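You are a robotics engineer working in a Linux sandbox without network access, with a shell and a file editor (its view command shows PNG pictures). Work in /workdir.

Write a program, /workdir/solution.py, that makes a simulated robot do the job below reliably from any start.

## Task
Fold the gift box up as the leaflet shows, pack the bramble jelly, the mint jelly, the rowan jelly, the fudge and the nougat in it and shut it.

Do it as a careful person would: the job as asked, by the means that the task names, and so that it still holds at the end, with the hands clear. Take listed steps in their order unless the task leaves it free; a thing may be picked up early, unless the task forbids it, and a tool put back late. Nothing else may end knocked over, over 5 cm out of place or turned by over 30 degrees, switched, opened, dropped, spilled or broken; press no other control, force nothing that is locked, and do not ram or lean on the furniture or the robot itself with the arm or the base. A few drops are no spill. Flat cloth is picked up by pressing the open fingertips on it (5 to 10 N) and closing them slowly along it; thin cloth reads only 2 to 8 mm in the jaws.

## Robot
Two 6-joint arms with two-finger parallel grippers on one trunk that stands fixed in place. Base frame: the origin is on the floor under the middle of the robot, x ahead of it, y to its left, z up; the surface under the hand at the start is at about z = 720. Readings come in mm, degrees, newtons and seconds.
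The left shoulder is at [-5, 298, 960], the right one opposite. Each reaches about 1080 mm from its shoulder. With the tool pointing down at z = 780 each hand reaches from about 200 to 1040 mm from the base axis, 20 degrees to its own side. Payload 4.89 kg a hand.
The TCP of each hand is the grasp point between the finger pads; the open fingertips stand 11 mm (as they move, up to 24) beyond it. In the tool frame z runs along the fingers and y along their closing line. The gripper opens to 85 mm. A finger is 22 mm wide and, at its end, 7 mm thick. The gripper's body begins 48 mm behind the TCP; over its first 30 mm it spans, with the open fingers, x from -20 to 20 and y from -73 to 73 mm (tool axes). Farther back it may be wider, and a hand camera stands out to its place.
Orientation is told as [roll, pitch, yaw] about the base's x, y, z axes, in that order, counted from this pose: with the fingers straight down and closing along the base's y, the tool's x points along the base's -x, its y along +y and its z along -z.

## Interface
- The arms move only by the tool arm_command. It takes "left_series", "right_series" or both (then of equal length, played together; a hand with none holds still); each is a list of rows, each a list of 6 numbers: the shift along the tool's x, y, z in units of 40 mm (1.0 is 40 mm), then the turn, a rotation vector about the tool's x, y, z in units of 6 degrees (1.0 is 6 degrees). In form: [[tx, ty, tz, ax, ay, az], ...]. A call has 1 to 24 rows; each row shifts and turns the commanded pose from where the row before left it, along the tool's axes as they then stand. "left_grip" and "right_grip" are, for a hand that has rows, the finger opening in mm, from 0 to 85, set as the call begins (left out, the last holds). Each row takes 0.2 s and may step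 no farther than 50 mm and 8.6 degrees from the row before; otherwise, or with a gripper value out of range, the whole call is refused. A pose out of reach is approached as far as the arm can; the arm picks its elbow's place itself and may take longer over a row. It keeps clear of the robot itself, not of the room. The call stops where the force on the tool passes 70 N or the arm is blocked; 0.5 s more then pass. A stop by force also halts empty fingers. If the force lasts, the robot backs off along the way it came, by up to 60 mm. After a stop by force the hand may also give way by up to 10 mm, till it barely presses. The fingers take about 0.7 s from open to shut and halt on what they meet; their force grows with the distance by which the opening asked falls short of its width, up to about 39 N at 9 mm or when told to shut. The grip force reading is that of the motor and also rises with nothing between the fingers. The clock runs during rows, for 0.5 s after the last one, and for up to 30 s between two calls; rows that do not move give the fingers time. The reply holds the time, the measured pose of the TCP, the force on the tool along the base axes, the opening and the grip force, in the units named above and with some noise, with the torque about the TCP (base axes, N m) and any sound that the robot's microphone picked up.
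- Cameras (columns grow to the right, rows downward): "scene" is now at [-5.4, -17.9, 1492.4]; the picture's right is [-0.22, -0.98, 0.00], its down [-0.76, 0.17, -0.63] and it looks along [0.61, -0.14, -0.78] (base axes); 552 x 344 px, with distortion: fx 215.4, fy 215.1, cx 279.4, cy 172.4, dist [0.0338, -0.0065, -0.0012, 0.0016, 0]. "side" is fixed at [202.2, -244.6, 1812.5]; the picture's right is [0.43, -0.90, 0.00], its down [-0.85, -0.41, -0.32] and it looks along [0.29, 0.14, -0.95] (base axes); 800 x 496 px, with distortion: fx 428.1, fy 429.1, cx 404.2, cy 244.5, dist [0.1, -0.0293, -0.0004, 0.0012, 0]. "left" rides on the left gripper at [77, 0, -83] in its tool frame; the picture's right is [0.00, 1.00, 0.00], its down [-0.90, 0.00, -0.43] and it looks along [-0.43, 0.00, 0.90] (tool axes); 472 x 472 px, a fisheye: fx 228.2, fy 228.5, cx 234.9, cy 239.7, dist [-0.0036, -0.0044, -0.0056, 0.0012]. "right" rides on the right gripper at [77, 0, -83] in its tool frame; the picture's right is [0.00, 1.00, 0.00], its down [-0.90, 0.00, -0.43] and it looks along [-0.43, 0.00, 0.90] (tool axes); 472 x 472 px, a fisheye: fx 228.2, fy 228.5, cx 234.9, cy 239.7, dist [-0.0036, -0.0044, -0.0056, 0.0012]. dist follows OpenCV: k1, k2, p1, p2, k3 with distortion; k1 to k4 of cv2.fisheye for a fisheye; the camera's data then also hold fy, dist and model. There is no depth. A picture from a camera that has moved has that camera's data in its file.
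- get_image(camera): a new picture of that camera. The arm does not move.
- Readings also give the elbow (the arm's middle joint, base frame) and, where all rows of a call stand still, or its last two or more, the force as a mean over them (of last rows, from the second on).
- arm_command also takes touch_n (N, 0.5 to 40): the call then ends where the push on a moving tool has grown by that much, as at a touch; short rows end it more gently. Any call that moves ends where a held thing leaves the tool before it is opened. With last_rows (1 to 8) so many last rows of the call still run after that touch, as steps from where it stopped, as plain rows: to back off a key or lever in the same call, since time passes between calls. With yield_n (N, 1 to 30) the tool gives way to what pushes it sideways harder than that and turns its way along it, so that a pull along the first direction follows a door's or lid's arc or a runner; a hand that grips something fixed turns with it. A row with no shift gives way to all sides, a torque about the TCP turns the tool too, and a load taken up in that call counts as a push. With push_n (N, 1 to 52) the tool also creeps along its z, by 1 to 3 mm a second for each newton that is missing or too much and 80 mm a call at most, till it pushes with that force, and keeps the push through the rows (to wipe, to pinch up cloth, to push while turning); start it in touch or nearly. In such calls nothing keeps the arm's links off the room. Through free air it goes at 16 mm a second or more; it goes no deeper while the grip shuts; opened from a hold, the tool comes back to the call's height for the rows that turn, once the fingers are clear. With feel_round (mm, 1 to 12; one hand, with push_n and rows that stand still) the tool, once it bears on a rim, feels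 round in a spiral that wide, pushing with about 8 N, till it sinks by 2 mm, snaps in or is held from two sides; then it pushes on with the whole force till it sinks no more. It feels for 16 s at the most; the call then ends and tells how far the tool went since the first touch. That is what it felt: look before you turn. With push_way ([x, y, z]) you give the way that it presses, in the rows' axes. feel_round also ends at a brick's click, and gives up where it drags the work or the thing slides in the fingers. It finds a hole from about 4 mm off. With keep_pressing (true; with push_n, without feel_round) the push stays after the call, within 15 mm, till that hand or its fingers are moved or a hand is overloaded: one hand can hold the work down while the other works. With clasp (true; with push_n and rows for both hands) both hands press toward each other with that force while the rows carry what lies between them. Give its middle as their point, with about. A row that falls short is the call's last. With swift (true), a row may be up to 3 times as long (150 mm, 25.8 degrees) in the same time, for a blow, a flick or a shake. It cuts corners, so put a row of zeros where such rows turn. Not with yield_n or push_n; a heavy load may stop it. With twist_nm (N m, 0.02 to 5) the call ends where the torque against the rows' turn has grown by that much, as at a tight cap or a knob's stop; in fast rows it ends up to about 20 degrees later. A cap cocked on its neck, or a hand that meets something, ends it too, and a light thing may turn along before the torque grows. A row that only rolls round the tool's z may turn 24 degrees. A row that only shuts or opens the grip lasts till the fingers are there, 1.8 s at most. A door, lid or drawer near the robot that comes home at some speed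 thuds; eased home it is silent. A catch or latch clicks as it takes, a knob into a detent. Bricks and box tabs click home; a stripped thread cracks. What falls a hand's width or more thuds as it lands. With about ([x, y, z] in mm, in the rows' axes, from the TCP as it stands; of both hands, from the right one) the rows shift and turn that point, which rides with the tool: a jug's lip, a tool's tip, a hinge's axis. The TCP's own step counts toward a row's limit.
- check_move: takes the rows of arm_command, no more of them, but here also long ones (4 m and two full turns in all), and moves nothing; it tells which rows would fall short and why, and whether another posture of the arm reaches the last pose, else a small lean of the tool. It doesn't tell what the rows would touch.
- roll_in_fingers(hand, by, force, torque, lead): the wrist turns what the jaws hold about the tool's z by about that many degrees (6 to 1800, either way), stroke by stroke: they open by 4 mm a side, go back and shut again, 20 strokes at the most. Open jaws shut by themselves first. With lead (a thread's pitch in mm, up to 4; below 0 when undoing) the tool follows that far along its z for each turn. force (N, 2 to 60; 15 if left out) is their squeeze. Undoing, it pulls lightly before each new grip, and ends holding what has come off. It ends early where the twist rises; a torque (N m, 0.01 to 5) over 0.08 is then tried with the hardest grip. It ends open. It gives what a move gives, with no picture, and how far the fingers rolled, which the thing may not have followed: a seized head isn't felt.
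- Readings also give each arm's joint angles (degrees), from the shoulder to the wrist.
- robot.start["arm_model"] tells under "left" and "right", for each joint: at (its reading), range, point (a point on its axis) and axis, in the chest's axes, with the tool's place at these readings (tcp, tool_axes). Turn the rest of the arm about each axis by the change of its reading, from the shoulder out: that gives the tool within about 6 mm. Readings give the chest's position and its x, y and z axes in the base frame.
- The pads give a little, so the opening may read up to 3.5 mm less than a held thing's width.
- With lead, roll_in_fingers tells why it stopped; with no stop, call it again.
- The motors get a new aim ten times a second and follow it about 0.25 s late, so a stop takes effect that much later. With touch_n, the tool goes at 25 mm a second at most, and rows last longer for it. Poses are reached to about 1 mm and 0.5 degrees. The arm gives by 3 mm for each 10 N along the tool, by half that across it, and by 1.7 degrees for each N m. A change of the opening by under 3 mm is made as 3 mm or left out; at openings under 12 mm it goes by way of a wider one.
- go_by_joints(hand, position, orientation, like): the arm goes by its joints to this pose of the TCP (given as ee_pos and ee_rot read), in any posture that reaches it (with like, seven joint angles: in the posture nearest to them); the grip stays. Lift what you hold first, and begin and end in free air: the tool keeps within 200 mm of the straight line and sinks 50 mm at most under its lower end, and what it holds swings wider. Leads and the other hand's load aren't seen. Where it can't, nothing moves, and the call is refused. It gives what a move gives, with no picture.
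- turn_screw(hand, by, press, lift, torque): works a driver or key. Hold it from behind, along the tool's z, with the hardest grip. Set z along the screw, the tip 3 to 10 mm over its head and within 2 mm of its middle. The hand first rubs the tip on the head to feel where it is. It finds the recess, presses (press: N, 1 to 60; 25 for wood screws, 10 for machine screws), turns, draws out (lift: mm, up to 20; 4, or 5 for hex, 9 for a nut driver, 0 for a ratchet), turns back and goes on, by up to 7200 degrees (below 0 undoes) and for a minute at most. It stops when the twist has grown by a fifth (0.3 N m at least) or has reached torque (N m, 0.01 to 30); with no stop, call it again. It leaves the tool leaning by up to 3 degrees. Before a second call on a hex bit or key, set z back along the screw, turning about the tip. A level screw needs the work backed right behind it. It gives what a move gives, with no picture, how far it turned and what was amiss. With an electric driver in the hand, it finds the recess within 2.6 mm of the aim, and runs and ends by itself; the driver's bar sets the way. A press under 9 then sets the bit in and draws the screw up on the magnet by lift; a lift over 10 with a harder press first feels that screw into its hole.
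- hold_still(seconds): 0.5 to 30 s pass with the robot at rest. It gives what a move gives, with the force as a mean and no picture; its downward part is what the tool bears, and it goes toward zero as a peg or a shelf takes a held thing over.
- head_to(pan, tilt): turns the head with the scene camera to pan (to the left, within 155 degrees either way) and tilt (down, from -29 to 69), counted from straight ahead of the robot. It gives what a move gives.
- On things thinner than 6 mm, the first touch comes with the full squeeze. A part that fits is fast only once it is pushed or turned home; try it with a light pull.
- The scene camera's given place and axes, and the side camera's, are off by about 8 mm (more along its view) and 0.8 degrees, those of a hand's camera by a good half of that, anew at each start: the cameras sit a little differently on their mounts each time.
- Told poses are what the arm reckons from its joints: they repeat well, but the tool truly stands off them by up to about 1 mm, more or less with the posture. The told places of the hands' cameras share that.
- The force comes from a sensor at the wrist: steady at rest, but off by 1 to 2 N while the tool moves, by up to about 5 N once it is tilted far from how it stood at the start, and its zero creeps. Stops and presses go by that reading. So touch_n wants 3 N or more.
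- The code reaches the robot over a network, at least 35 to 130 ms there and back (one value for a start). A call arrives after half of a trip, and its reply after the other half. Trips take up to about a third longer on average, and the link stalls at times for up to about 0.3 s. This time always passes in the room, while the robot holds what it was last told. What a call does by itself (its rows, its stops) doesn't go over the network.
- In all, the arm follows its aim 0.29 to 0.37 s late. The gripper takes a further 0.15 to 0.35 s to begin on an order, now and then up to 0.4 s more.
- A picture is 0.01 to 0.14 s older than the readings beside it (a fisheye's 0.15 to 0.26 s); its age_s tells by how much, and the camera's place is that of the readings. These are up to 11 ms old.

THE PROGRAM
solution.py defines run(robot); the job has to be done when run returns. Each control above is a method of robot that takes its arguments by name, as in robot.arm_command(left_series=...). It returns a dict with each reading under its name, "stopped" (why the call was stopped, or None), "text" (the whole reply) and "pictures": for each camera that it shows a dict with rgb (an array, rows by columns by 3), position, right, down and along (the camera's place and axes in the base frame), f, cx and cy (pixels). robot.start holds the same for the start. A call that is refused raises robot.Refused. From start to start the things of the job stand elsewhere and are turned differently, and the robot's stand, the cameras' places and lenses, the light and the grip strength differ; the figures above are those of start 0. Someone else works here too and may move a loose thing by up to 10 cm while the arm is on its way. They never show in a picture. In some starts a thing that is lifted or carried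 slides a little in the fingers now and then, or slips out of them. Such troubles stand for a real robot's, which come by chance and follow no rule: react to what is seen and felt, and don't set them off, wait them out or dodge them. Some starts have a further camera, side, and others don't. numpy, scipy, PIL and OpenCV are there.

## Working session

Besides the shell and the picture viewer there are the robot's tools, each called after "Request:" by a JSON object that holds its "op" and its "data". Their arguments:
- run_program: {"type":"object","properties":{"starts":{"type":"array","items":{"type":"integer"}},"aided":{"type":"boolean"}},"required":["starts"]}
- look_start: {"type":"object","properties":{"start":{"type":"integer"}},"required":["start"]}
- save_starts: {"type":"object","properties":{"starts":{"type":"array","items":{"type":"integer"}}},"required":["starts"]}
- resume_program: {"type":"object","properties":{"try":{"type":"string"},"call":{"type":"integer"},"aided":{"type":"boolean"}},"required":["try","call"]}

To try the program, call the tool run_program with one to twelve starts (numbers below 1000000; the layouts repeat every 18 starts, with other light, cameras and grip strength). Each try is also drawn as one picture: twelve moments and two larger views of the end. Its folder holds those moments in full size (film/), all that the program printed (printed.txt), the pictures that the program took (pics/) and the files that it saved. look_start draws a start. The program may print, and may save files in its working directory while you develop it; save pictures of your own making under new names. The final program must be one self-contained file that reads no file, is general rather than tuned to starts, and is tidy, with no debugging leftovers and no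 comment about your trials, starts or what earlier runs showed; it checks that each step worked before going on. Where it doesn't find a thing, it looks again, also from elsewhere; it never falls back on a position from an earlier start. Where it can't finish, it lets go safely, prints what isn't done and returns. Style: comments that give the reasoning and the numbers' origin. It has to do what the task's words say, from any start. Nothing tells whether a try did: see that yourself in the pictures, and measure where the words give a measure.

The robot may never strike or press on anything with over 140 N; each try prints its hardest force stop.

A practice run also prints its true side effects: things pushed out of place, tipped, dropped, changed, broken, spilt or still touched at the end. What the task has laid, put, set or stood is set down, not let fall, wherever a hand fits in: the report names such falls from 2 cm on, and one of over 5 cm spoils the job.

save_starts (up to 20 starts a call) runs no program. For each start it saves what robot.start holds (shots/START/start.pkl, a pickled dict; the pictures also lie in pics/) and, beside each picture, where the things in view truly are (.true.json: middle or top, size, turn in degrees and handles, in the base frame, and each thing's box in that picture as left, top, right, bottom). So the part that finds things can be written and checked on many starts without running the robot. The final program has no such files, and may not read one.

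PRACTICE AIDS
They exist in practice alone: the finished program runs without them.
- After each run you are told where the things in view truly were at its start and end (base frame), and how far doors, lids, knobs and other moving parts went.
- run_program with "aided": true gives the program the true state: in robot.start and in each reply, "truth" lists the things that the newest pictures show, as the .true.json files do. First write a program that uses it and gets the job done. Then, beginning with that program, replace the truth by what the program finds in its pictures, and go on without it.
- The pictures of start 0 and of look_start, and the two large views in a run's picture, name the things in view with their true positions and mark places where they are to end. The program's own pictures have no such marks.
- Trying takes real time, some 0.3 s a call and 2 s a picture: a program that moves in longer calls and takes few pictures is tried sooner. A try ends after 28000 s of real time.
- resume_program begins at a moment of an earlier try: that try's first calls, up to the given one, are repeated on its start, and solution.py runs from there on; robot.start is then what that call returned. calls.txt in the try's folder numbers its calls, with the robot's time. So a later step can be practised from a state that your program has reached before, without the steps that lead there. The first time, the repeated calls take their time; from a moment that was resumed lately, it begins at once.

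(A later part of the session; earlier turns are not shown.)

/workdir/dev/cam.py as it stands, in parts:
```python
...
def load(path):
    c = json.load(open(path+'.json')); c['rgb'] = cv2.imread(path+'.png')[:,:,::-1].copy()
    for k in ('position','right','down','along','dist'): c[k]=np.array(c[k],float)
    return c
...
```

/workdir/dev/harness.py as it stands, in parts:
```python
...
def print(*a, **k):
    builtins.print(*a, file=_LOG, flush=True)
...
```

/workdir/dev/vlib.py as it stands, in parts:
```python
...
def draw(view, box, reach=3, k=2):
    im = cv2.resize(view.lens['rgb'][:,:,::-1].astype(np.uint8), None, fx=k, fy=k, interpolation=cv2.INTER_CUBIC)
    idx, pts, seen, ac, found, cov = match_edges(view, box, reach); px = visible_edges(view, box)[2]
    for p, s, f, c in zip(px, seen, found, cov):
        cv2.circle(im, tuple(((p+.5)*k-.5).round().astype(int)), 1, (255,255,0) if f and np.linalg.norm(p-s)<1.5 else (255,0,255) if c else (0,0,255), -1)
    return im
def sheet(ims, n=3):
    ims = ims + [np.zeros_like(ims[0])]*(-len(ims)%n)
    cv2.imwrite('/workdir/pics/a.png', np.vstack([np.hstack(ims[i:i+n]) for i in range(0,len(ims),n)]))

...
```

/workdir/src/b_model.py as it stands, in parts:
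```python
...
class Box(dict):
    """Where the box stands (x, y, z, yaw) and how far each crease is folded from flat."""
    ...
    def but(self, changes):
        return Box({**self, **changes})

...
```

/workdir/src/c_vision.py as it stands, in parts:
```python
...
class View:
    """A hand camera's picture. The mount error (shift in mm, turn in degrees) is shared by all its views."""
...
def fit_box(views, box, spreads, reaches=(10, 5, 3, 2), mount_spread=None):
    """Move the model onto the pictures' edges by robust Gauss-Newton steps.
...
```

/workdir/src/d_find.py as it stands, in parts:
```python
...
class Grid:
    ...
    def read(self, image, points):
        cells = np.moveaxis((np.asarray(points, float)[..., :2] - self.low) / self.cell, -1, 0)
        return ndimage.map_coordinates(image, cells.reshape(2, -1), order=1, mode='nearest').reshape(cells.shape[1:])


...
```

```bash
cd /workdir; cat src/g_fold.py
```

```text
# ---------------------------------------------------------------- folding

def outer_face(angle, distance):
    """A point on a folding panel's outer face, as (outward from its crease, up from the table)."""
    cos, sin = heading(angle)
    return np.array([distance * cos + CARD / 2 * sin, CARD / 2 + distance * sin - CARD / 2 * cos])


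def on_inner_wall(front, total, distance):
    """A point on the inner wall while it rolls over; the narrow wall top takes 0.6 of the bend between them."""
    top = front + min(0.6 * (total - front), 90)
    return WALL_HEIGHT * heading(front) + TOP_WIDTH * heading(top) + outer_face(total, distance)


class Tips:
    """Poses for two fingertips side by side along a crease, whose frame has x outward and z up."""

    def __init__(self, frame, opening, camera_outward=True):
        self.frame, self.opening, self.side = frame, opening, 1 if camera_outward else -1

    def __call__(self, first, second=None, lean=0, up=0, face=1):
        """Put the fingers' inward face (face -1: outward, 0: middle), up from their ends, at these (x, z)."""
        first, second = np.array(first, float), np.array(first if second is None else second, float)
        dx, dz = second - first
        apart = self.opening + 4.8   # between the middles of the two tips
        closing = -self.side * unit((dx, math.sqrt(max(apart ** 2 - dx ** 2 - dz ** 2, 1)), dz))
        cos, sin = heading(lean)
        pointing = np.array([-sin, 0, -cos])
        axes = tool_axes(pointing - closing * (pointing @ closing), closing)
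        x, z = (first + second) / 2
        return tool_at(self.frame, (x, 0, z), axes, (-FINGER * self.side * face, 0, tip_length(self.opening) - up))

    def shut(self):
        return Tips(self.frame, 0, self.side > 0)


class Folder:
    """Folds the creases. One hand pins the blank to the table while the other works.

    The working frame is the box's own, mirrored if need be so that x leads away from the robot.
    A crease yields at about 240 N mm and springs back to 0.65 * (angle - 12) after being held
    for 8 s, so each panel is folded well past square.
    """

    DWELL = 8

    def __init__(self, arms, scene):
        self.arms, self.scene = arms, scene
        self.mirror = 1 if heading(scene.box['yaw'])[0] > 0 else -1
        self.front_hand, self.lid_hand = ('right', 'left')[::self.mirror]

    def frame(self, x=0, y=0, facing=0):
        return self.scene.box.frame() @ np.diag([self.mirror, 1., 1., 1.]) @ pose((x, y, 0), turn(Z, facing))

    def named(self, sx, part):
        return ('left ' if sx * self.mirror < 0 else 'right ') + part

    def overview(self, expected=None):
        """Both hands let go, draw back to their own ends of the box and look at it."""
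        arms = self.arms
        arms.holding.clear()
        top = self.scene.box['z'] + 170
        arms.move({hand: [shifted(arms.pose(hand), max(top - arms.pose(hand)[2, 3], 0) * Z)] for hand in HANDS})
        arms.move({self.front_hand: [tool_at(self.frame(), (-20, -130, 170), DOWN)],
                   self.lid_hand: [tool_at(self.frame(), (-20, 200, 170), DOWN)]}, dict.fromkeys(HANDS, 85))
        views = self.scene.look()
        arms.aim = {hand: arms.pose(hand) for hand in HANDS}
        self.scene.follow(views, expected)
        return views

    def pin(self, hand, y, lean, force=25):
        """Pin the blank on its middle line, leaning toward this hand's own end to leave the other one room."""
        axes = turn(X, lean if hand == self.front_hand else -lean) @ DOWN
        self.arms.press(hand, tool_at(self.frame(), (0, y, CARD + 1.5), axes), force)

    def get_under(self, hand, tips, edge, push=7):
        """Get two fingertips under a cut edge that lies flat on the table, that far from its crease.

        The first finger pushes into the edge and lifts it by friction; the second slides in below
        before the first lets go and joins it.
        """
        arms = self.arms
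        outward = tips.frame[:3, 0]
        arms.go(hand, tips((edge + 6, 90), (edge + 11, 90)), grip=tips.opening)
        arms.lower(hand, tips((edge + 6, 6), (edge + 11, 7)))
        rest = arms.force(hand)
        for _ in range(4):
            arms.go(hand, tips((edge + 5, -2), (edge + 10, 0)), step=3)
            excess = (arms.force(hand) - rest)[2] - 3.5
            if abs(excess) < 2:
                break
            tips.frame = shifted(tips.frame, GIVE * excess * Z)
        for _ in range(3):
            arms.go(hand, *[tips((edge - push, -2), (edge - push + 9, 0))] * 2, step=2)
            if (arms.force(hand) - rest) @ outward > 8:
                break
            tips.frame = shifted(tips.frame, -3 * outward)
        x = edge - push
        arms.go(hand, tips((x - 0.5, 10), (x + 9, 1)), tips((x - 0.5, 10), (x - 1.5, 1.5)), step=2)
        arms.go(hand, tips((x + 9, 10), (x - 1.5, 2)), tips((x + 9, 2), (x - 1.5, 2)), tips((x, 2)), step=3)

    @staticmethod
    def behind(tips, edge, angle):
        """The fingers behind a rising panel, overlapping its edge by about 9 mm."""
        if angle >= 90:
            return tips(outer_face(angle, edge - 9))
        inset, drop = np.interp(angle, (0, 50, 85), (6, 5, 0)), np.interp(angle, (60, 90), (6, 9))
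        return tips(outer_face(angle, edge - inset) - (0, drop))

    def fold_panel(self, hand, name, tips, edge, furthest, least):
        """Crease a short panel so that it stays up, and check that it does."""
        arms, scene = self.arms, self.scene
        start = scene.box[name]
        if start < 35:
            self.get_under(hand, tips, edge)
            arms.go(hand, *[self.behind(tips, edge, angle) for angle in np.r_[15:50:3, 50:101:5]])
        else:
            arms.go(hand, tips((edge + 6, 90)), grip=tips.opening)
            arms.lower(hand, tips((edge + 6, 15)))
            arms.go(hand, *[self.behind(tips, edge, angle) for angle in np.linspace(start - 10, 100, 10)])
        # Past square the load is along the fingers, which an open finger can't bear.
        arms.go(hand, *[tips(outer_face(angle, edge - 7)) for angle in np.linspace(100, furthest, 12)], grip=0)
        arms.wait(self.DWELL)
        arms.go(hand, *[tips(outer_face(angle, edge - 7)) for angle in np.linspace(furthest, 62, 12)])
        arms.go(hand, shifted(arms.aim[hand], 90 * Z), grip=tips.opening)
        scene.follow(scene.look(), {name: 82})
        if scene.box[name] < least:
            raise Trouble(f'the {name} does not stay up')

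    def sides(self):
        todo = [sx for sx in (-1, 1) if self.scene.box[self.named(sx, 'side')] < 68]
        if todo:
            self.pin(self.lid_hand, 45, 35)
        for sx in todo:
            # 140 asked gives 134, beyond which the straight ears would meet the base.
            tips = Tips(self.frame(sx * SIDE_X, -15, 90 - 90 * sx), 50, sx < 0)
            self.fold_panel(self.front_hand, self.named(sx, 'side'), tips, SIDE_HEIGHT, 139, 68)

    def fold_ear(self, hand, sx, sy):
        """Sweep an ear in about its upright crease with shut fingers."""
        arms, scene, frame = self.arms, self.scene, self.frame()
        name = self.named(sx, 'front ear' if sy < 0 else 'back ear')
        height, furthest = 20, 138
        crease = np.array([sx * (SIDE_X + 5), sy * EAR_Y])   # the side leans out by 5 mm at the finger's height
        # The fingers' narrow edge faces the ear at the end of the sweep; the camera stays on the robot's side.
        axes = turn(Z, -45 * sx * sy) @ DOWN

        def at(angle, z=height, gap=0):
            cos, sin = heading(angle)
            stand_off = CARD / 2 + gap + np.abs(heading(angle - 135)) @ (FINGER, 14)
            place = crease + 40 * np.array([-sx * sin, sy * cos]) + stand_off * np.array([sx * cos, sy * sin])
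            return tool_at(frame, (*place, z), axes)

        arms.go(hand, shifted(arms.aim[hand], max(frame[2, 3] + 115 - arms.aim[hand][2, 3], 0) * Z),
                at(0, 90, 18), grip=0)
        arms.lower(hand, at(0, gap=18))
        arms.go(hand, *[at(angle) for angle in np.linspace(0, furthest, 16)], step=8)
        arms.wait(self.DWELL)
        arms.go(hand, *[at(angle) for angle in np.linspace(furthest, 65, 8)], at(65, 100))
        scene.follow(scene.look(), {name: 82})
        if scene.box[name] < 68:
            raise Trouble(f'the {name} does not stay in')

    def ears(self, sy):
        worker, holder = (self.front_hand, self.lid_hand)[::-sy]
        todo = [sx for sx in (-1, 1) if self.scene.box[self.named(sx, 'front ear' if sy < 0 else 'back ear')] < 68]
        if todo:
            self.pin(holder, -40 * sy, 35, 15)
        for sx in todo:
            self.fold_ear(worker, sx, sy)

    def ramp_up(self, hand, tips, edge, lean):
        """Raise a long panel to 40 degrees on leaning fingers; upright ones would buckle its creases."""
        self.arms.go(hand, tips((edge - 6, 10), up=8), tips((edge - 6, 14), lean=lean / 2, up=10),
                     tips((edge - 5, 22), lean=lean, up=12), tips((edge - 5, 26), lean=lean, up=20), step=3, spin=4)
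        first = math.degrees(math.asin(32 / edge))
        self.arms.go(hand, *[tips(outer_face(angle, edge - 3), lean=lean, up=20) for angle in np.arange(first, 41, 3)])

    def roll_front_wall(self):
        """Raise the front wall and crease its two upper folds with shut fingers."""
        arms, scene, hand = self.arms, self.scene, self.front_hand
        edge = WALL_HEIGHT + TOP_WIDTH + INNER_HEIGHT
        tips = Tips(self.frame(0, FRONT_Y, -90), 46)   # both fingers fit between the tabs
        self.get_under(hand, tips, edge)
        self.ramp_up(hand, tips, edge, 30)
        arms.go(hand, *[tips(outer_face(angle, edge - np.interp(angle, (42, 60), (3, 12))),
                             lean=np.interp(angle, (60, 95), (30, 0)), up=np.interp(angle, (42, 60), (20, 0)))
                        for angle in np.r_[42:97:3]])
        # The wall has pushed the ears square, and its upper creases bend a little under the fingers.
        scene.box.update({'left front ear': 89, 'right front ear': 89, 'wall top': 7, 'inner wall': 6})
        scene.follow(scene.look(), {'front wall': 88})
        if scene.box['front wall'] < 65:
            raise Trouble('the front wall did not come up')
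        finger = Tips(self.frame(0, FRONT_Y, -90), 0)

        def on_edge(front, total):
            if total <= 180:
                return finger(on_inner_wall(front, total, 50) - (0, 2), face=0)
            return finger(on_inner_wall(front, total, 39) - (0, 2.5), face=-1)

        arms.go(hand, *[finger(on_inner_wall(93, total, 45)) for total in (110, 115, 120, 125)], on_edge(94, 140),
                grip=0, step=6)
        # Pushing on the inner wall's end holds the front wall back. Past square it would jam the ears.
        arms.go(hand, *[on_edge(front, total) for front, total in zip(np.linspace(94, 76, 5), np.linspace(140, 148, 5))],
                *[on_edge(np.interp(total, (180, 215), (75, 82)), total) for total in range(155, 216, 5)])
        arms.wait(self.DWELL)
        arms.go(hand, *[on_edge(82, total) for total in (205, 195, 185)],
                *[finger(point, face=0) for point in ((-20, 56), (-2, 57), (5, 62), (15, 75), (25, 100))], step=5)
        arms.go(hand, finger((25, 140), face=0))

    def pinch_front_wall(self):
        """Squeeze the inner wall down against the front wall, then drag its tabs into their slots."""
        arms, hand, frame = self.arms, self.front_hand, self.frame(0, FRONT_Y, -90)

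        def jaws(outer, inner):
            span = np.array([inner[0] - outer[0], 0, inner[1] - outer[1]])
            opening = np.linalg.norm(span)
            axes = tool_axes((-span[2], 0, span[0]), span)
            x, z = (np.asarray(outer) + inner) / 2
            return tool_at(frame, (x, 0, z), axes, (0, 0, tip_length(opening))), opening

        def leaning(outer, opening):
            return jaws(outer, outer + opening * heading(125))[0]

        arms.go(hand, leaning((90, 75), 85), grip=85)
        arms.go(hand, leaning((40, 32), 85), leaning((6, 32), 85), step=10)
        arms.go(hand, *[leaning((6, 32), 54)] * 3, grip=54)
        for total in range(180, 261, 10):
            front = np.interp(total, (205, 230), (82, 89))
            inner = on_inner_wall(front, total, np.interp(total, (180, 260), (36, 41)))
            height = min(32, inner[1] - np.interp(total, (200, 240), (10, 0)))
            goal, opening = jaws((np.interp(total, (205, 230), (6, 1.5)), height), inner)
            arms.go(hand, goal, goal, grip=opening)
        arms.go(hand, *[jaws((1.5, 17), (-9, 17))[0]] * 3, grip=12)
        arms.grip(hand, 0)
        arms.go(hand, *[jaws((1.5, z), (-9, z))[0] for z in (15, 13, 11, 9, 7, 5, 5)])
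        arms.grip(hand, 40)
        arms.rise(hand, 110)

    def seat_front_wall(self):
        """Press the wall's top down till the tabs are home; they click at 15 N."""
        finger = Tips(self.frame(0, FRONT_Y, -90), 0)
        self.arms.press(self.front_hand, finger((-TOP_WIDTH / 2, WALL_HEIGHT + 5), face=0), 30)
        self.arms.rise(self.front_hand, 100)

    def front_wall(self):
        arms = self.arms
        self.pin(self.lid_hand, 45, 25)
        self.roll_front_wall()
        arms.clicks = 0
        self.pinch_front_wall()
        self.seat_front_wall()
        if not arms.clicks:
            raise Trouble('the tabs of the front wall did not click')
        self.scene.box.update({name: 90 for name in CREASES if 'front' in name or 'side' in name},
                              **{'wall top': 87, 'inner wall': 92})

    def wings_and_flap(self):
        """They are creased while the lid lies flat, since it then has the table to back it."""
        box, hand = self.scene.box, self.lid_hand
        todo = [sx for sx in (-1, 1) if box[self.named(sx, 'wing')] < 76]
        if todo or box['flap'] < 76:
            self.pin(self.front_hand, 175, 25)
        for sx in todo:
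            tips = Tips(self.frame(sx * WING_X, 240, 90 - 90 * sx), 44, sx < 0)
            self.fold_panel(hand, self.named(sx, 'wing'), tips, WING_HEIGHT - 1, 150, 76)
        if box['flap'] < 76:
            self.fold_panel(hand, 'flap', Tips(self.frame(0, FLAP_Y, 90), 50), FLAP_HEIGHT, 150, 76)

    def back_wall(self):
        """Raise the back wall, and the lid with it, and let it spring back half way."""
        arms, hand = self.arms, self.lid_hand
        arms.press(self.front_hand, Tips(self.frame(0, -35, -90), 0)((0, CARD), lean=20, face=-1), 25)
        edge = FLAP_Y - BACK_Y + CARD / 2
        tips = Tips(self.frame(0, BACK_Y, 90), 50, False)
        self.get_under(hand, tips, edge, 6)
        self.ramp_up(hand, tips, edge, 40)
        arms.go(hand, *[tips(outer_face(angle, edge - np.interp(angle, (45, 60), (3, 25))), lean=40,
                             up=np.interp(angle, (45, 60), (20, 0))) for angle in range(42, 100, 4)])
        arms.wait(self.DWELL)
        arms.go(hand, *[tips(outer_face(angle, edge - 25), lean=40) for angle in range(95, 39, -5)],
                tips((220, 130), lean=40))
```

```bash
cd /workdir; cat src/d_find.py dev/harness.py dev/build.py dev/x1.py dev/x2.py dev/vlib.py dev/m.py dev/cam.py dev/log.sh
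```

```text
# ---------------------------------------------------------------- finding things

class Item:
    """A thing to pack: a jar (white disc in a coloured lid) or a carton (coloured band, cream ends)."""

    def __init__(self, name, colour, is_jar):
        self.name, self.colour, self.is_jar = name, colour, is_jar
        self.length, self.width, self.height = (43, 43, 42) if is_jar else (70, 42, 24)
        self.radius = 21.5 if is_jar else 41
        self.place, self.yaw = None, 0.


def colour_masks(rgb):
    """Colour classes, by hue, saturation and value as measured once the wood is balanced to WOOD."""
    hue, strength, value = np.moveaxis(cv2.cvtColor(rgb / np.float32(255), cv2.COLOR_RGB2HSV), -1, 0)

    def band(low, high, least):
        return ((hue - low) % 360 < (high - low) % 360) & (strength > least) & (value > 0.22)

    return {'wood': band(25, 40, 0.42), 'card': band(116, 165, 0.22), 'pale': (strength < 0.3) & (value > 0.62),
            'red': band(345, 21, 0.38), 'purple': band(260, 345, 0.2), 'lime': band(62, 114, 0.25),
            'blue': band(200, 245, 0.2), 'seen': (value > 0.3) & ((strength > 0.25) | (value > 0.62))}


class Grid:
    """A map of a level plane; rows run along the base's x, columns along its y."""

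    def __init__(self, low, high, cell):
        self.low, self.cell = np.array(low, float), cell
        self.points = np.stack(np.meshgrid(*(np.arange(a, b + 0.1, cell) for a, b in zip(low, high)),
                                           indexing='ij'), axis=-1).astype(float)

    def masks(self, view, height):
        pixels = view.pixels(np.dstack([self.points, np.full(self.points.shape[:2], height)]))
        return colour_masks(view.read(view.balanced, pixels) * view.shows(pixels)[..., None])

    def read(self, image, points):
        cells = np.moveaxis((np.asarray(points, float)[..., :2] - self.low) / self.cell, -1, 0)
        return ndimage.map_coordinates(image, cells.reshape(2, -1), order=1, mode='nearest').reshape(cells.shape[1:])


def table_grid(cell):
    """All that the arms can reach in front of the robot, with a border."""
    return Grid((300, -800), (1250, 800), cell)


def stencil(size, cell, yaw):
    """Coordinates of a square of cells in a frame that is turned by yaw about its middle."""
    grid = Grid((-size, -size), (size, size), cell)
    return grid.points @ turn(Z, yaw)[:2, :2]


def mean_under(mask, shape):
    return cv2.filter2D(mask.astype(np.float32), -1, shape.astype(np.float32) / shape.sum(),
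                        borderType=cv2.BORDER_CONSTANT)


def search_box(views, box, yaws):
    """The box's place to about 6 mm: its outline, as each camera would see it, slid over the card's colour."""
    grid, half = table_grid(6), 80
    votes = [2. * masks['card'] - masks['seen'] for masks in (grid.masks(view, box['z']) for view in views)]
    best = 0, None
    for yaw in yaws:
        turned = box.but({'yaw': float(yaw)})
        outlines = [carry(frame, np.insert(panel.outline, 2, 0, axis=1))
                    for frame, panel in zip(turned.frames(), PANELS.values())]
        score = 0
        for view, vote in zip(views, votes):
            eye, inside = view.eye(), np.zeros((2 * half + 1,) * 2, np.uint8)
            for points in outlines:
                cast = eye + (points - eye) * ((eye[2] - box['z']) / np.maximum(eye[2] - points[:, 2:], 30))
                cells = (cast[:, :2] - (box['x'], box['y'])) / grid.cell + half
                cv2.fillPoly(inside, [cells[:, ::-1].round().astype(np.int32)], 1)
            border = cv2.dilate(inside, np.ones((7, 7), np.uint8)) - inside
            score = score + (mean_under(vote, inside) - mean_under(vote, border)) / len(views)
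        if score.max() > best[0]:
            x, y = grid.points.reshape(-1, 2)[score.argmax()]
            best = score.max(), turned.but({'x': x, 'y': y})
    return best[1] if best[0] > 0.7 else None   # a perfect match that all views show scores 2


def scan_crease(views, box, name, angles):
    """The box with that crease at the angle where its panels' edges find the most steps in the pictures."""
    def carried(panel):
        return panel == name or panel is not None and carried(PANELS[panel].parent)

    moving = np.array([carried(panel) for panel in PANELS])

    def score(angle):
        total = 0
        for view in views:
            index, _, _, _, found, covered = match_edges(view, box.but({name: angle}), 2.5)
            total += np.sum(np.where(found, 1, np.where(covered, 0, -0.5))[moving[EDGE_PANEL[index]]])
        return total

    return box.but({name: float(max(angles, key=score))})


def match_item(item, view, grid, floor_z, yaws):
    """The best match of the item's top: score from 0 to 1, place and yaw."""
    masks, best = grid.masks(view, floor_z + item.height), (0, None, 0)
    if masks[item.colour].sum() * grid.cell ** 2 < 150:
        return best
    for yaw in [0] if item.is_jar else yaws:
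        u, v = np.abs(np.moveaxis(stencil(48, grid.cell, yaw), -1, 0))
        if item.is_jar:
            reach = np.hypot(u, v)
            pale, coloured, around = reach < 16, (reach > 17) & (reach < 21.5), (reach > 17) & (reach < 27)
        else:
            pale, coloured = (u > 21) & (u < 35) & (v < 21), (u < 20) & (v < 21)
            around = (u < 41) & (v < 27) & ((u > 36) | (v > 22))
        score = mean_under(masks[item.colour], coloured) * mean_under(masks['pale'], pale) * (
            1 - mean_under(masks['pale'], around))
        if score.max() > best[0]:
            best = float(score.max()), grid.points.reshape(-1, 2)[score.argmax()], float(yaw)
    return best


def find_item(item, views, floor_z):
    """Score, place and yaw of the item from the view that shows it best, or None."""
    found = []
    for view in views:
        score, place, yaw = match_item(item, view, table_grid(3), floor_z, range(0, 180, 15))
        if score > 0.1:
            score, place, yaw = match_item(item, view, Grid(place - 60, place + 60, 1), floor_z,
                                           np.arange(yaw - 12, yaw + 13, 2))
            found.append((score, place, yaw))
    best = max(found, key=lambda match: match[0], default=None)
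    return best if best and best[0] > 0.3 else None


class Table:
    """The table's near edge, and how far each spot lies from the things that stand on it for good."""

    def __init__(self, views, box, items):
        self.grid = grid = table_grid(4)
        free = np.zeros(grid.points.shape[:2], bool)
        for view in views:
            free |= ndimage.binary_opening(grid.masks(view, box['z'])['wood'], iterations=2)
        columns = free[:, free.sum(axis=0) * grid.cell > 200]
        if not columns.size:
            raise Trouble('the table is not in sight')
        depth = ndimage.uniform_filter1d(columns.astype(float), 9, axis=0)
        self.edge = grid.low[0] + grid.cell * np.median(np.argmax(depth > 0.5, axis=0))
        free |= blank_distance(box, grid.points) < 12
        for item in items:
            # What an item hides from the cameras is table too.
            free |= np.linalg.norm(grid.points - item.place, axis=-1) < item.radius + 12
        free |= grid.points[..., 0] < self.edge + 12
        taken = ndimage.binary_opening(~free, iterations=6)
        self.room = ndimage.distance_transform_edt(~taken) * grid.cell

    def clearance(self, points):
        return self.grid.read(self.room, points)


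def blank_distance(box, points):
    """How far points lie outside the rectangle round the flat blank."""
    local = (np.asarray(points)[..., :2] - (box['x'], box['y'])) @ turn(Z, box['yaw'])[:2, :2]
    low, high = (-SIDE_X - SIDE_HEIGHT, INNER_Y - WALL_HEIGHT), (SIDE_X + SIDE_HEIGHT, FLAP_Y + FLAP_HEIGHT)
    return np.linalg.norm(local - np.clip(local, low, high), axis=-1)


# ================= dev harness
import pickle, base64, builtins, sys, traceback, time
np.set_printoptions(precision=1, suppress=True, linewidth=200)
_LOG = open('log.txt', 'w')
def print(*a, **k):
    builtins.print(*a, file=_LOG, flush=True)
SH = {'left side':'LS','right side':'RS','left front ear':'LFE','right front ear':'RFE','left back ear':'LBE','right back ear':'RBE','front wall':'FW','wall top':'WT','inner wall':'IW','back wall':'BW','lid':'LID','left wing':'LW','right wing':'RW','flap':'FL'}
class Proxy:
    def __init__(s, robot, n=0):
        s.r = robot; s.start = robot.start; s.n = n; s.Refused = robot.Refused; s.truth = {}; s.fresh = {}; s.t = 0; s.verbose = False
    def __getattr__(s, name):
        def call(**k):
            r = getattr(s.r, name)(**k); s.n += 1; s.t = r.get('time_s', s.t)
            odd = [l for l in r['text'].split('\n') if not re.match('time_s|left_|right_|chest|head pan|(left|right) joints allow|hardest press|stops so far', l)]
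            if name != 'get_image': s.fresh = {}
            if odd and name != 'get_image': print(f'   [{s.n}] {where()}', ' | '.join(odd).replace('; the commanded pose is now the measured one', '')[:230])
            if name == 'arm_command' and s.verbose: print(f'   [{s.n}] {where()}', *[f'{h[0]}: F{np.array(r[h+"_ft_force"])} w{r[h+"_grip_width"]}' for h in HANDS if h+'_series' in k])
            for t in r.get('truth', []) if name == 'get_image' else []:
                key = t['name'].replace('gift box ', '').replace('lid wing', 'wing').replace('lid flap', 'flap'); s.truth[key] = t; s.fresh[key] = t
            return r
        return call
def where():
    return '>'.join(f'{f.name}:{f.lineno}' for f in traceback.extract_stack() if f.name not in ('<module>', 'call', 'where', 'go', 'move', 'run', 'follow_', 'attempt', '_follow', 'report', '<lambda>') and 'solution' in f.filename)[-60:]
_follow0 = Scene.follow
def _follow(s, views, *a):
    try:
        sup = _follow0(s, views, *a); sh = '%.2f' % share(sup)
    except Trouble:
        report(s, 'FAILED'); raise
    report(s, sh); return sup
Scene.follow = _follow
def report(s, tag=''):
    p = s.arms.robot; b = s.box; t = p.fresh.get('gift box')
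    out = f'[{p.n}] t={p.t:.0f} {where()} {tag} box {b["x"]:.1f} {b["y"]:.1f} {b["z"]:.1f} {b["yaw"]:.1f}'
    if t: out += f' (err {b["x"]-t["centre"][0]:.1f} {b["y"]-t["centre"][1]:.1f} {wrap(b["yaw"]-t["yaw"]):.1f})'
    for k, n in SH.items():
        tr = p.fresh.get(k, {}).get('now')
        if abs(b[k]) > 3 or (tr and abs(tr) > 3): out += f' {n}={b[k]:.0f}' + (f'/{tr:.0f}' if tr is not None else '')
    print(out)
def TT(arms, tag='', cams=HANDS):
    p = arms.robot
    for c in cams: p.get_image(camera=c)
    print(f'   TT[{p.n}]', tag, ' '.join(f'{n}={p.fresh[k]["now"]}' for k, n in SH.items() if k in p.fresh and abs(p.fresh[k]['now']) > 3), *[f'{h[0]}F{arms.force(h)}' for h in HANDS])
def checkpoint(name, arms, scene):
    p = arms.robot
    st = dict(n=p.n, aim=arms.aim, holding=arms.holding, mounts=scene.mounts, box=dict(scene.box), items=[dict(i.__dict__) for i in scene.items],
              edge=scene.table.edge, room=np.minimum(scene.table.room, 255).astype(np.uint8))
    pickle.dump(st, open(f'state_{name}.pkl', 'wb')); print(f'== checkpoint {name} call {p.n} t={p.t:.0f}')
def restore(robot):
    import zlib
    st = pickle.loads(zlib.decompress(base64.b64decode(STATE)))
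    arms = Arms(Proxy(robot, st['n'])); arms.aim, arms.holding = st['aim'], st['holding']
    scene = Scene(arms); scene.mounts = st['mounts']; scene.box = Box(st['box'])
    for i, d in zip(scene.items, st['items']): i.__dict__.update(d)
    scene.table = Table.__new__(Table); scene.table.grid = table_grid(4); scene.table.edge = st['edge']; scene.table.room = st['room'].astype(float)
    return arms, scene

def spy(arms, names, cams=('right',)):
    """log the truth after every go() called directly from these functions"""
    go0 = Arms.go
    def go(s, *a, **k):
        r = go0(s, *a, **k); f = sys._getframe(1)
        if f.f_code.co_name in names or f.f_code.co_name == 'grip' and f.f_back.f_code.co_name in names: TT(s, f'{f.f_code.co_name}:{f.f_lineno} w={s.opening(a[0])}', cams)
        return r
    Arms.go = go
# usage: build.py exp.py [run state]   or   build.py final
import sys, glob, base64, zlib, pickle
src = ''.join(open(f).read() for f in sorted(glob.glob('/workdir/src/*.py')))
if sys.argv[1] != 'final':
    src += open('/workdir/dev/harness.py').read()
    if len(sys.argv) > 2:
        f = sorted(glob.glob(f'/workdir/runs/{sys.argv[2]}*/state_{sys.argv[3]}.pkl'))[-1]; raw = open(f, 'rb').read()
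        src += f'\nSTATE = {base64.b64encode(zlib.compress(raw))!r}\n'; print(f, 'call', pickle.loads(raw)['n'])
    src += open(f'/workdir/dev/{sys.argv[1]}.py').read()
open('/workdir/solution.py', 'w').write(src); compile(src, 'solution.py', 'exec')
def run(robot):
    arms = Arms(Proxy(robot)); scene = Scene(arms)
    try:
        scene.survey(); report(scene); print(scene.mounts, scene.table.edge, [(i.name, i.place, np.linalg.norm(i.place-arms.robot.truth[i.name]['centre'][:2]).round(1)) for i in scene.items])
        f = Folder(arms, scene); m = Mover(arms, scene)
        m.slide_blank(scene.box.but(dict(x=scene.table.edge+180, y=-84*f.mirror, yaw=90-90*f.mirror)), (f.front_hand, f.lid_hand)); print(scene.mounts)
        for name, step in (('sides', f.sides), ('fears', lambda: f.ears(-1)), ('bears', lambda: f.ears(1)), ('wall', f.front_wall), ('wings', f.wings_and_flap), ('back', f.back_wall)):
            f.overview(); checkpoint(name, arms, scene); step()
        TT(arms); checkpoint('end', arms, scene)
    except Trouble as e:
        print('TROUBLE', e); TT(arms)
def run(robot):
    arms, scene = restore(robot); f = Folder(arms, scene); spy(arms, ('pinch_front_wall', 'roll_front_wall'))
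    try:
        for name, step in (('wall', f.front_wall), ('wings', f.wings_and_flap), ('back', f.back_wall)):
            if name != 'wall': f.overview(); checkpoint(name, arms, scene)
            step()
        TT(arms); checkpoint('end', arms, scene)
    except Trouble as e:
        print('TROUBLE', e); TT(arms)
import pickle, sys, glob, json, time
for f in ('a_head','b_model','c_vision','d_find'): exec(open(f'/workdir/src/{f}.py').read())
np.set_printoptions(precision=2, suppress=True, linewidth=200)
def draw(view, box, reach=3, k=2):
    im = cv2.resize(view.lens['rgb'][:,:,::-1].astype(np.uint8), None, fx=k, fy=k, interpolation=cv2.INTER_CUBIC)
    idx, pts, seen, ac, found, cov = match_edges(view, box, reach); px = visible_edges(view, box)[2]
    for p, s, f, c in zip(px, seen, found, cov):
        cv2.circle(im, tuple(((p+.5)*k-.5).round().astype(int)), 1, (255,255,0) if f and np.linalg.norm(p-s)<1.5 else (255,0,255) if c else (0,0,255), -1)
    return im
def sheet(ims, n=3):
    ims = ims + [np.zeros_like(ims[0])]*(-len(ims)%n)
    cv2.imwrite('/workdir/pics/a.png', np.vstack([np.hstack(ims[i:i+n]) for i in range(0,len(ims),n)]))

def new_items(): return [Item('bramble jelly','purple',True),Item('mint jelly','lime',True),Item('rowan jelly','red',True),Item('fudge','red',False),Item('nougat','blue',False)]
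import sys, cv2, numpy as np, glob
# usage: m.py run n[:x0,y0,x1,y1] ... -> pics/a.png
d = sorted(glob.glob('/workdir/runs/%s*' % sys.argv[1]))[-1] if sys.argv[1] != '-' else sorted(glob.glob('/workdir/runs/*'))[-1]
H = 472; ims = []
for a in sys.argv[2:]:
    n, *c = a.split(':')
    fs = sorted(glob.glob(d+'/pics/*.png'))
    f = fs[int(n)] if n[0] == '-' else [x for x in fs if x.split('/')[-1].startswith(n)][0]
    im = cv2.imread(f)
    if c: x0,y0,x1,y1 = map(int, c[0].split(',')); im = im[y0:y1, x0:x1]
    im = cv2.resize(im, (int(im.shape[1]*H/im.shape[0]), H), interpolation=cv2.INTER_CUBIC)
    cv2.putText(im, f.split('/')[-1][:-4], (4,16), 0, .5, (0,255,255), 1); ims.append(im)
rows = [[]]
for im in ims:
    if sum(i.shape[1] for i in rows[-1]) + im.shape[1] > 1500: rows.append([])
    rows[-1].append(im)
rows = [np.hstack(r) for r in rows if r]; W = max(r.shape[1] for r in rows)
cv2.imwrite('/workdir/pics/a.png', np.vstack([np.pad(r, ((0,0),(0,W-r.shape[1]),(0,0))) for r in rows]))
import numpy as np, cv2, json
def load(path):
    c = json.load(open(path+'.json')); c['rgb'] = cv2.imread(path+'.png')[:,:,::-1].copy()
    for k in ('position','right','down','along','dist'): c[k]=np.array(c[k],float)
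    return c
def project(c, P):
    P = np.asarray(P,float); d = P - c['position']
    x,y,z = d@c['right'], d@c['down'], d@c['along']; k=c['dist']
    if c['model']=='fisheye':
        r = np.hypot(x,y); t = np.arctan2(r,z); t2=t*t
        s = t*(1+t2*(k[0]+t2*(k[1]+t2*(k[2]+t2*k[3]))))/np.maximum(r,1e-9); u,v = x*s,y*s
    else:
        x,y = x/z,y/z; r2=x*x+y*y; s=1+r2*(k[0]+r2*(k[1]+r2*k[4]))
        u = x*s+2*k[2]*x*y+k[3]*(r2+2*x*x); v=y*s+k[2]*(r2+2*y*y)+2*k[3]*x*y
    return np.stack([c['cx']+c['f']*u, c['cy']+c['fy']*v],-1)
#!/bin/bash
# last run's logs
n=$(ls /workdir/runs | tail -1 | cut -c1-3); n=${1:-$n}
for d in /workdir/runs/${n}_*; do echo "#### $(basename $d)"; cat $d/log.txt | grep -v "left the tool" | cut -c1-${W:-210}; done
```

```bash
cd /workdir; cat dev/lib1.py dev/e12.py dev/e13.py dev/e14.py; ls runs | tail -5
```

```text
def tlen(w): return 24.3 - (56.78 - math.sqrt(57.15**2 - (w/2-6.5)**2))
def shifted(P, d):
    Q = P.copy(); Q[:3,3] += d; return Q
def frame(B, x, y, deg):
    return B @ T([x,y,0], rot([0,0,1],deg))
def press(b, h, P, fz, side=(0,0)):
    """P: pose at first touch. Press with fz; side: wanted sideways force on the tool."""
    b.go(**{h: shifted(P,[0,0,70])}, **{h+'_grip':0})
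    b.go(**{h: shifted(P,[0,0,8])})
    f0 = b.force(h)
    out = unit(np.r_[P[:2,3]-[60, 420 if h=='left' else -420], 0])
    b.go(**{h: shifted(P, np.array([0,0,-0.45*fz]) - out*0.1*fz - np.r_[side,0]*0.33)}, step=3)
    for k in range(2):
        e = np.r_[side,fz] - (b.force(h)-f0)
        if np.abs(e).max() < 2.5: break
        b.go(**{h: shifted(b.cmd[h], -e*[0.3,0.3,0.4])})
    print('press', h, b.force(h)-f0)
def unpress(b, h, up=70):
    P = b.pose(h); b.go(**{h: [shifted(P,[0,0,3]), shifted(P,[0,0,up])]})
def face(a, r):
    c,s = cs(a); return np.array([r*c+1.5*s, 1.5+r*s-1.5*c])
class Pair:
    def __init__(s, H, w, cam_out=True):
        s.H=H; s.w=w; s.h=w/2+2.4; s.sg = 1 if cam_out else -1
    def __call__(s, p1, p2=None):
        p2 = p1 if p2 is None else p2
        dx,dz=p2[0]-p1[0],p2[1]-p1[1]; dy=math.sqrt(4*s.h**2-dx*dx-dz*dz)
        R = axes([0,0,-1], y=[dx,dy,dz]); yv=unit([dx,dy,dz])*-s.sg; zv=unit(np.array([0,0,-1.])+yv*yv[2]); R=np.column_stack([np.cross(yv,zv),yv,zv])
        return tip(s.H,[(p1[0]+p2[0])/2,0,(p1[1]+p2[1])/2],R,(-11*s.sg,0,tlen(s.w)))
def get_under(b, h, two, L, push=7, lift=10):
    g = lambda *p, **k: b.go(**{h: list(p)}, **k)
    g(two((L+6,90),(L+11,90)), **{h+'_grip':two.w}); g(two((L+6,10),(L+11,10)))
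    f0 = b.force(h)
    g(two((L+5,-2),(L+10,0)), step=3); print('table', b.force(h)-f0)
    x = L-push
    g(*[two((x,-2),(x+9,0))]*2, step=2); print('push', b.force(h)-f0)
    g(two((x-.5,lift),(x+9,1)), two((x-.5,lift),(x-1.5,1.5)), step=2); print('over', b.force(h)-f0)
    g(two((x+9,lift),(x-1.5,2)), two((x+9,2),(x-1.5,2)), two((x,2)), step=3); print('both', b.force(h)-f0)
def swing(two, L, a, margin=9):
    if a < 90:
        return two(face(a, L-np.interp(a,[0,50,85],[6,5,0])) - [0, margin-np.interp(a,[10,60,90],[3,3,0])])
    return two(face(a, L-margin))
def fold(b, h, two, L, amax, dwell=8):
    get_under(b, h, two, L)
    b.go(**{h: [swing(two,L,a) for a in np.r_[14:50:3, np.linspace(50,amax,int((amax-50)/5))]]})
    print('at max', b.force(h)); truth(b,(h,))
    b.r.hold_still(seconds=dwell)
    b.go(**{h: [two(face(a,L-9)) for a in np.linspace(amax,60,12)]})
    b.go(**{h: shifted(b.cmd[h],[0,0,60])})
def ear(b, h, B, sx, sy, amax=138, dwell=8, r=40, z=20):
    hinge = np.array([sx*(96.6+5), sy*83.3])
    d = lambda a: np.array([-sx*cs(a)[1], sy*cs(a)[0]]); n = lambda a: np.array([sx*cs(a)[0], sy*cs(a)[1]])
    nx = n(135); nx = nx if nx[0] < 0 else -nx
    R = axes([0,0,-1], x=[*nx,0])
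    def at(a, z=z, extra=0):
        rad = 11*abs(cs(a-135)[0]) + 14*abs(cs(a-135)[1])
        return tip(B, [*(hinge + r*d(a) + (1.5+rad+extra)*n(a)), z], R)
    g = lambda *p, **k: b.go(**{h: list(p)}, **k)
    g(at(0,90,18), **{h+'_grip':0}); g(at(0,z,18)); f0 = b.force(h)
    for lo,hi in ((0,45),(45,90),(90,amax)):
        g(*[at(a) for a in np.linspace(lo,hi,6)], step=8); print('ear', hi, B[:3,:3].T@(b.force(h)-f0))
    truth(b,(h,'side'))
    b.r.hold_still(seconds=dwell)
    g(*[at(a) for a in np.linspace(amax,65,8)], at(65,90))
    truth(b,(h,'side'))
def chain(t1, tot, r=50):
    u = lambda a: np.array(cs(a)); t2 = min(.6*(tot-t1), 90)
    return 50.9*u(t1) + 7*u(t1+t2) + face(tot, r)
def jaws(H, A, Q, cam=-1):
    """outer pad tip at A, inner pad tip at Q (x,z in H)"""
    d = np.array([Q[0]-A[0],0,Q[1]-A[1]]); w = np.linalg.norm(d); y = d/w
    z = np.array([-y[2],0,y[0]]); z = z if z[2] < 0 else -z
    y = y*(-cam)
    return tip(H, [(A[0]+Q[0])/2,0,(A[1]+Q[1])/2], np.column_stack([np.cross(y,z),y,z]), (0,0,tlen(w))), w
def fold2(b, h, two, L, amax, dwell=8, push=7):
    get_under(b, h, two, L, push)
    b.go(**{h: [swing(two,L,a) for a in np.r_[16:50:3, 50:101:5]]})
    b.go(**{h: [two(face(a,L-7)) for a in np.linspace(100,amax,12)]}, **{h+'_grip':0})
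    TT(b,'max',h,(h,))
    b.r.hold_still(seconds=dwell)
    b.go(**{h: [two(face(a,L-7)) for a in np.linspace(amax,65,12)]})
    b.go(**{h: shifted(b.cmd[h],[0,0,60])}); TT(b,'rest',h,(h,))
def lidpt(t1, tot, r): return 50.9*np.array(cs(t1)) + face(tot, r)
def run(robot):
    b = Bot(robot)
    B = box_frame(truth(b,('right',)))
    Rv = rot([0,0,1],90) @ rot([0,1,0],-20) @ R0
    press(b,'right',tip(B,[0,-35,3],Rv,(11,0,24)),25)
    H = frame(B,0,86.7,90); two = Pair(H,50,False); L=215.6
    g = lambda *p, **k: b.go(left=list(p), **k)
    def ramp(c, lean, up, w=50):
        co, si = cs(lean); R = axes([-si,0,-co], x=[-co,0,si])
        return tip(H,[c[0],0,c[1]],R,(11,0,tlen(w)-up))
    get_under(b,'left',two,L,6); TT(b,'under','left',('left','side'))
    g(ramp((L-6,10),0,8), ramp((L-6,14),20,10), ramp((L-5,22),40,12), ramp((L-5,26),40,20), step=3, turn=4); TT(b,'ramp','left',('side',))
    g(*[ramp(face(a,L-3),40,20) for a in np.r_[9:41:3]]); TT(b,'40','left',('side',))
    g(*[ramp(face(a,L-3-np.interp(a,[45,60],[0,22])),40,np.interp(a,[45,60],[20,0])) for a in np.r_[42:100:4]]); TT(b,'100','left',('side',))
    b.r.hold_still(seconds=8)
    g(*[ramp(face(a,L-25),40,0) for a in np.r_[95:39:-5]], ramp((220,130),40,0)); TT(b,'rest','left',('left','side'))
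    unpress(b,'right',90)
    B = box_frame(truth(b,('right',))); H = frame(B,0,86.7,90)
    press(b,'right',tip(B,[0,-83,54],Rv,(11,0,24)),15)
    def at(t1,tot,r=145):
        return ramp(lidpt(t1,tot,r),np.interp(tot,[100,170],[40,15]),0,0)
    g(at(45,45), left_grip=0)
    g(*[at(a,a+np.interp(a,[50,90],[0,12])) for a in np.r_[45:91:5]], *[at(90,a) for a in np.r_[105:136:5]]); TT(b,135,'left',('right','side'))
    unpress(b,'right',8); b.go(right=tip(B,[0,-150,70],Rv))
    for a in (150,158,163,168,173,177,180,183):
        g(at(90,a), step=5); TT(b,a,'left',('right','side'))
    b.r.hold_still(seconds=8)
    g(shifted(b.cmd['left'],[0,0,60]), step=5); TT(b,'off','left',('left','right','side'))
def lidpt(t1, tot, r): return 50.9*np.array(cs(t1)) + face(tot, r)
def run(robot):
    b = Bot(robot)
    B = box_frame(truth(b,('right','side'))); H = frame(B,0,86.7,90)
    g = lambda *p, **k: b.go(left=list(p), **k)
    def ramp(c, lean, up, w=50):
        co, si = cs(lean); R = axes([-si,0,-co], x=[-co,0,si])
        return tip(H,[c[0],0,c[1]],R,(11,0,tlen(w)-up))
    def at(t1,tot,r=135):
        return ramp(lidpt(t1,tot,r),np.interp(tot,[100,170],[40,15]),0,0)
    Rv = rot([0,0,1],90) @ rot([0,1,0],-35) @ R0
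    f = lambda y: tip(B,[0,y,66],Rv,(-11,0,24))
    b.go(right=f(-100)); b.go(right=f(-73), step=3); TT(b,'guide')
    g(at(90,170), step=3, touch_n=8); TT(b,170,'left',('right','side'))
    b.go(right=f(-110))
    B = box_frame(truth(b,('right','side'))); H = frame(B,0,86.7,90)
    for a in (174,178,181,184):
        g(at(90,a), step=3, touch_n=15); TT(b,a,'left',('right','side'))
    b.r.hold_still(seconds=10)
    g(shifted(b.cmd['left'],[0,0,120]), step=5); TT(b,'off','left',('left','right','side'))
    b.r.hold_still(seconds=20); TT(b,'later','left',('left','right','side'))
def run(robot):
    b = Bot(robot)
    B = box_frame(truth(b,('right','side')))
    g = lambda *p, **k: b.go(left=list(p), **k)
    b.go(right=tip(B,[0,-220,120],R0))
    Rv = rot([0,0,1],90) @ rot([0,1,0],10) @ R0
    at = lambda y,z: tip(B,[0,y,z],Rv,(-11,0,24.3))
    g(at(-60,100)); b.last.update(b.r.hold_still(seconds=1)); f0=b.force('left')
    for y,z in ((-60,70),(-60,66),(-60,62),(-60,58),(-60,54),(-60,50),(-64,46),(-64,53),(-64,56),(-64,59),(-64,62),(-64,66),(-64,72),(-64,80)):
        g(at(y,z), step=3); b.last.update(b.r.hold_still(seconds=1)); print(y,z, b.force('left')-f0); truth(b,('scene','side','right'))
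032_start13
032_start16
032_start9
033_start13
034_start13
```

```bash
cd /workdir; dev/log.sh 034; ls runs/033_start13/pics | tail -8; cat > dev/v8.py <<'E'
exec(open('/workdir/dev/vlib.py').read()); sys.path.insert(0,'/workdir/dev'); import cam
st = pickle.load(open('/workdir/runs/033_start13/state_wall.pkl','rb'))
views=[View(h, cam.load('/workdir/runs/033_start13/pics/'+n), st['mounts']) for h,n in (('left','187_left'),('right','188_right'))]
box = Box(st['box']); print(box)
b = box.but({'left front ear': 89, 'right front ear': 89, 'wall top': 7, 'inner wall': 6,'front wall':88})
PLACE_SPREAD = {'x': 15, 'y': 15, 'yaw': 4}
b2, sup = fit_box(views, b, PLACE_SPREAD, (10,5)); print(b2, sup)
sheet([draw(v,b) for v in views]+[draw(v,b2) for v in views],2)
E
python3 dev/v8.py
```

```text
#### 034_start13
   TT[153] roll_front_wall:890 w=46.2 RS=77.2 LFE=89.2 RFE=89.2 LBE=82.4 RBE=81.6 FW=88.4 WT=7.4 IW=6.4 lF[-1.4  7.9 24. ] rF[ 0.1 -1.5  0.8]
[156] t=322 front_wall:953>roll_front_wall:895 FAILED box 708.3 -85.0 719.6 -0.0 (err 0.3 -3.0 -0.0) LS=80 RS=77/77 LFE=89/89 RFE=89/89 LBE=83/82 RBE=81/82 FW=0/89 WT=7/7 IW=6/6
TROUBLE the box does not look as it should
   TT[158]  RS=77.2 LFE=89.3 RFE=89.3 LBE=82.4 RBE=81.6 FW=88.8 WT=7.0 IW=6.1 lF[-1.8  7.8 24.1] rF[-0.2 -1.4  0.8]
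187_left.json
187_left.png
188_right.json
188_right.png
189_left.json
189_left.png
190_right.json
190_right.png
{'front wall': 0.0, 'wall top': 0.0, 'inner wall': 0.0, 'back wall': 0.0, 'lid': 0.0, 'flap': 0.0, 'left side': np.float64(79.5081920049009), 'left front ear': np.float64(84.42503350665038), 'left back ear': np.float64(82.7583653853), 'left wing': 0.0, 'right side': np.float64(77.258731448287), 'right front ear': np.float64(83.08978914729605), 'right back ear': np.float64(81.01517321545445), 'right wing': 0.0, 'x': np.float64(708.2620465820983), 'y': np.float64(-85.01387068516607), 'z': np.float64(719.6358994054915), 'yaw': np.float64(-0.016622572530830364)}
{'front wall': 88, 'wall top': 7, 'inner wall': 6, 'back wall': 0.0, 'lid': 0.0, 'flap': 0.0, 'left side': np.float64(79.5081920049009), 'left front ear': 89, 'left back ear': np.float64(82.7583653853), 'left wing': 0.0, 'right side': np.float64(77.258731448287), 'right front ear': 89, 'right back ear': np.float64(81.01517321545445), 'right wing': 0.0, 'x': np.float64(708.1674851877294), 'y': np.float64(-80.49995829589864), 'z': np.float64(719.6358994054915), 'yaw': np.float64(-0.3968833320491217)} {'base': (12, 31), 'front wall': (40, 45), 'wall top': (0, 0), 'inner wall': (30, 54), 'back wall': (2, 15), 'lid': (0, 7), 'flap': (0, 32), 'left side': (18, 39), 'left front ear': (6, 8), 'left back ear': (0, 3), 'left wing': (0, 18), 'right side': (6, 34), 'right front ear': (11, 14), 'right back ear': (1, 8), 'right wing': (0, 21)}
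```

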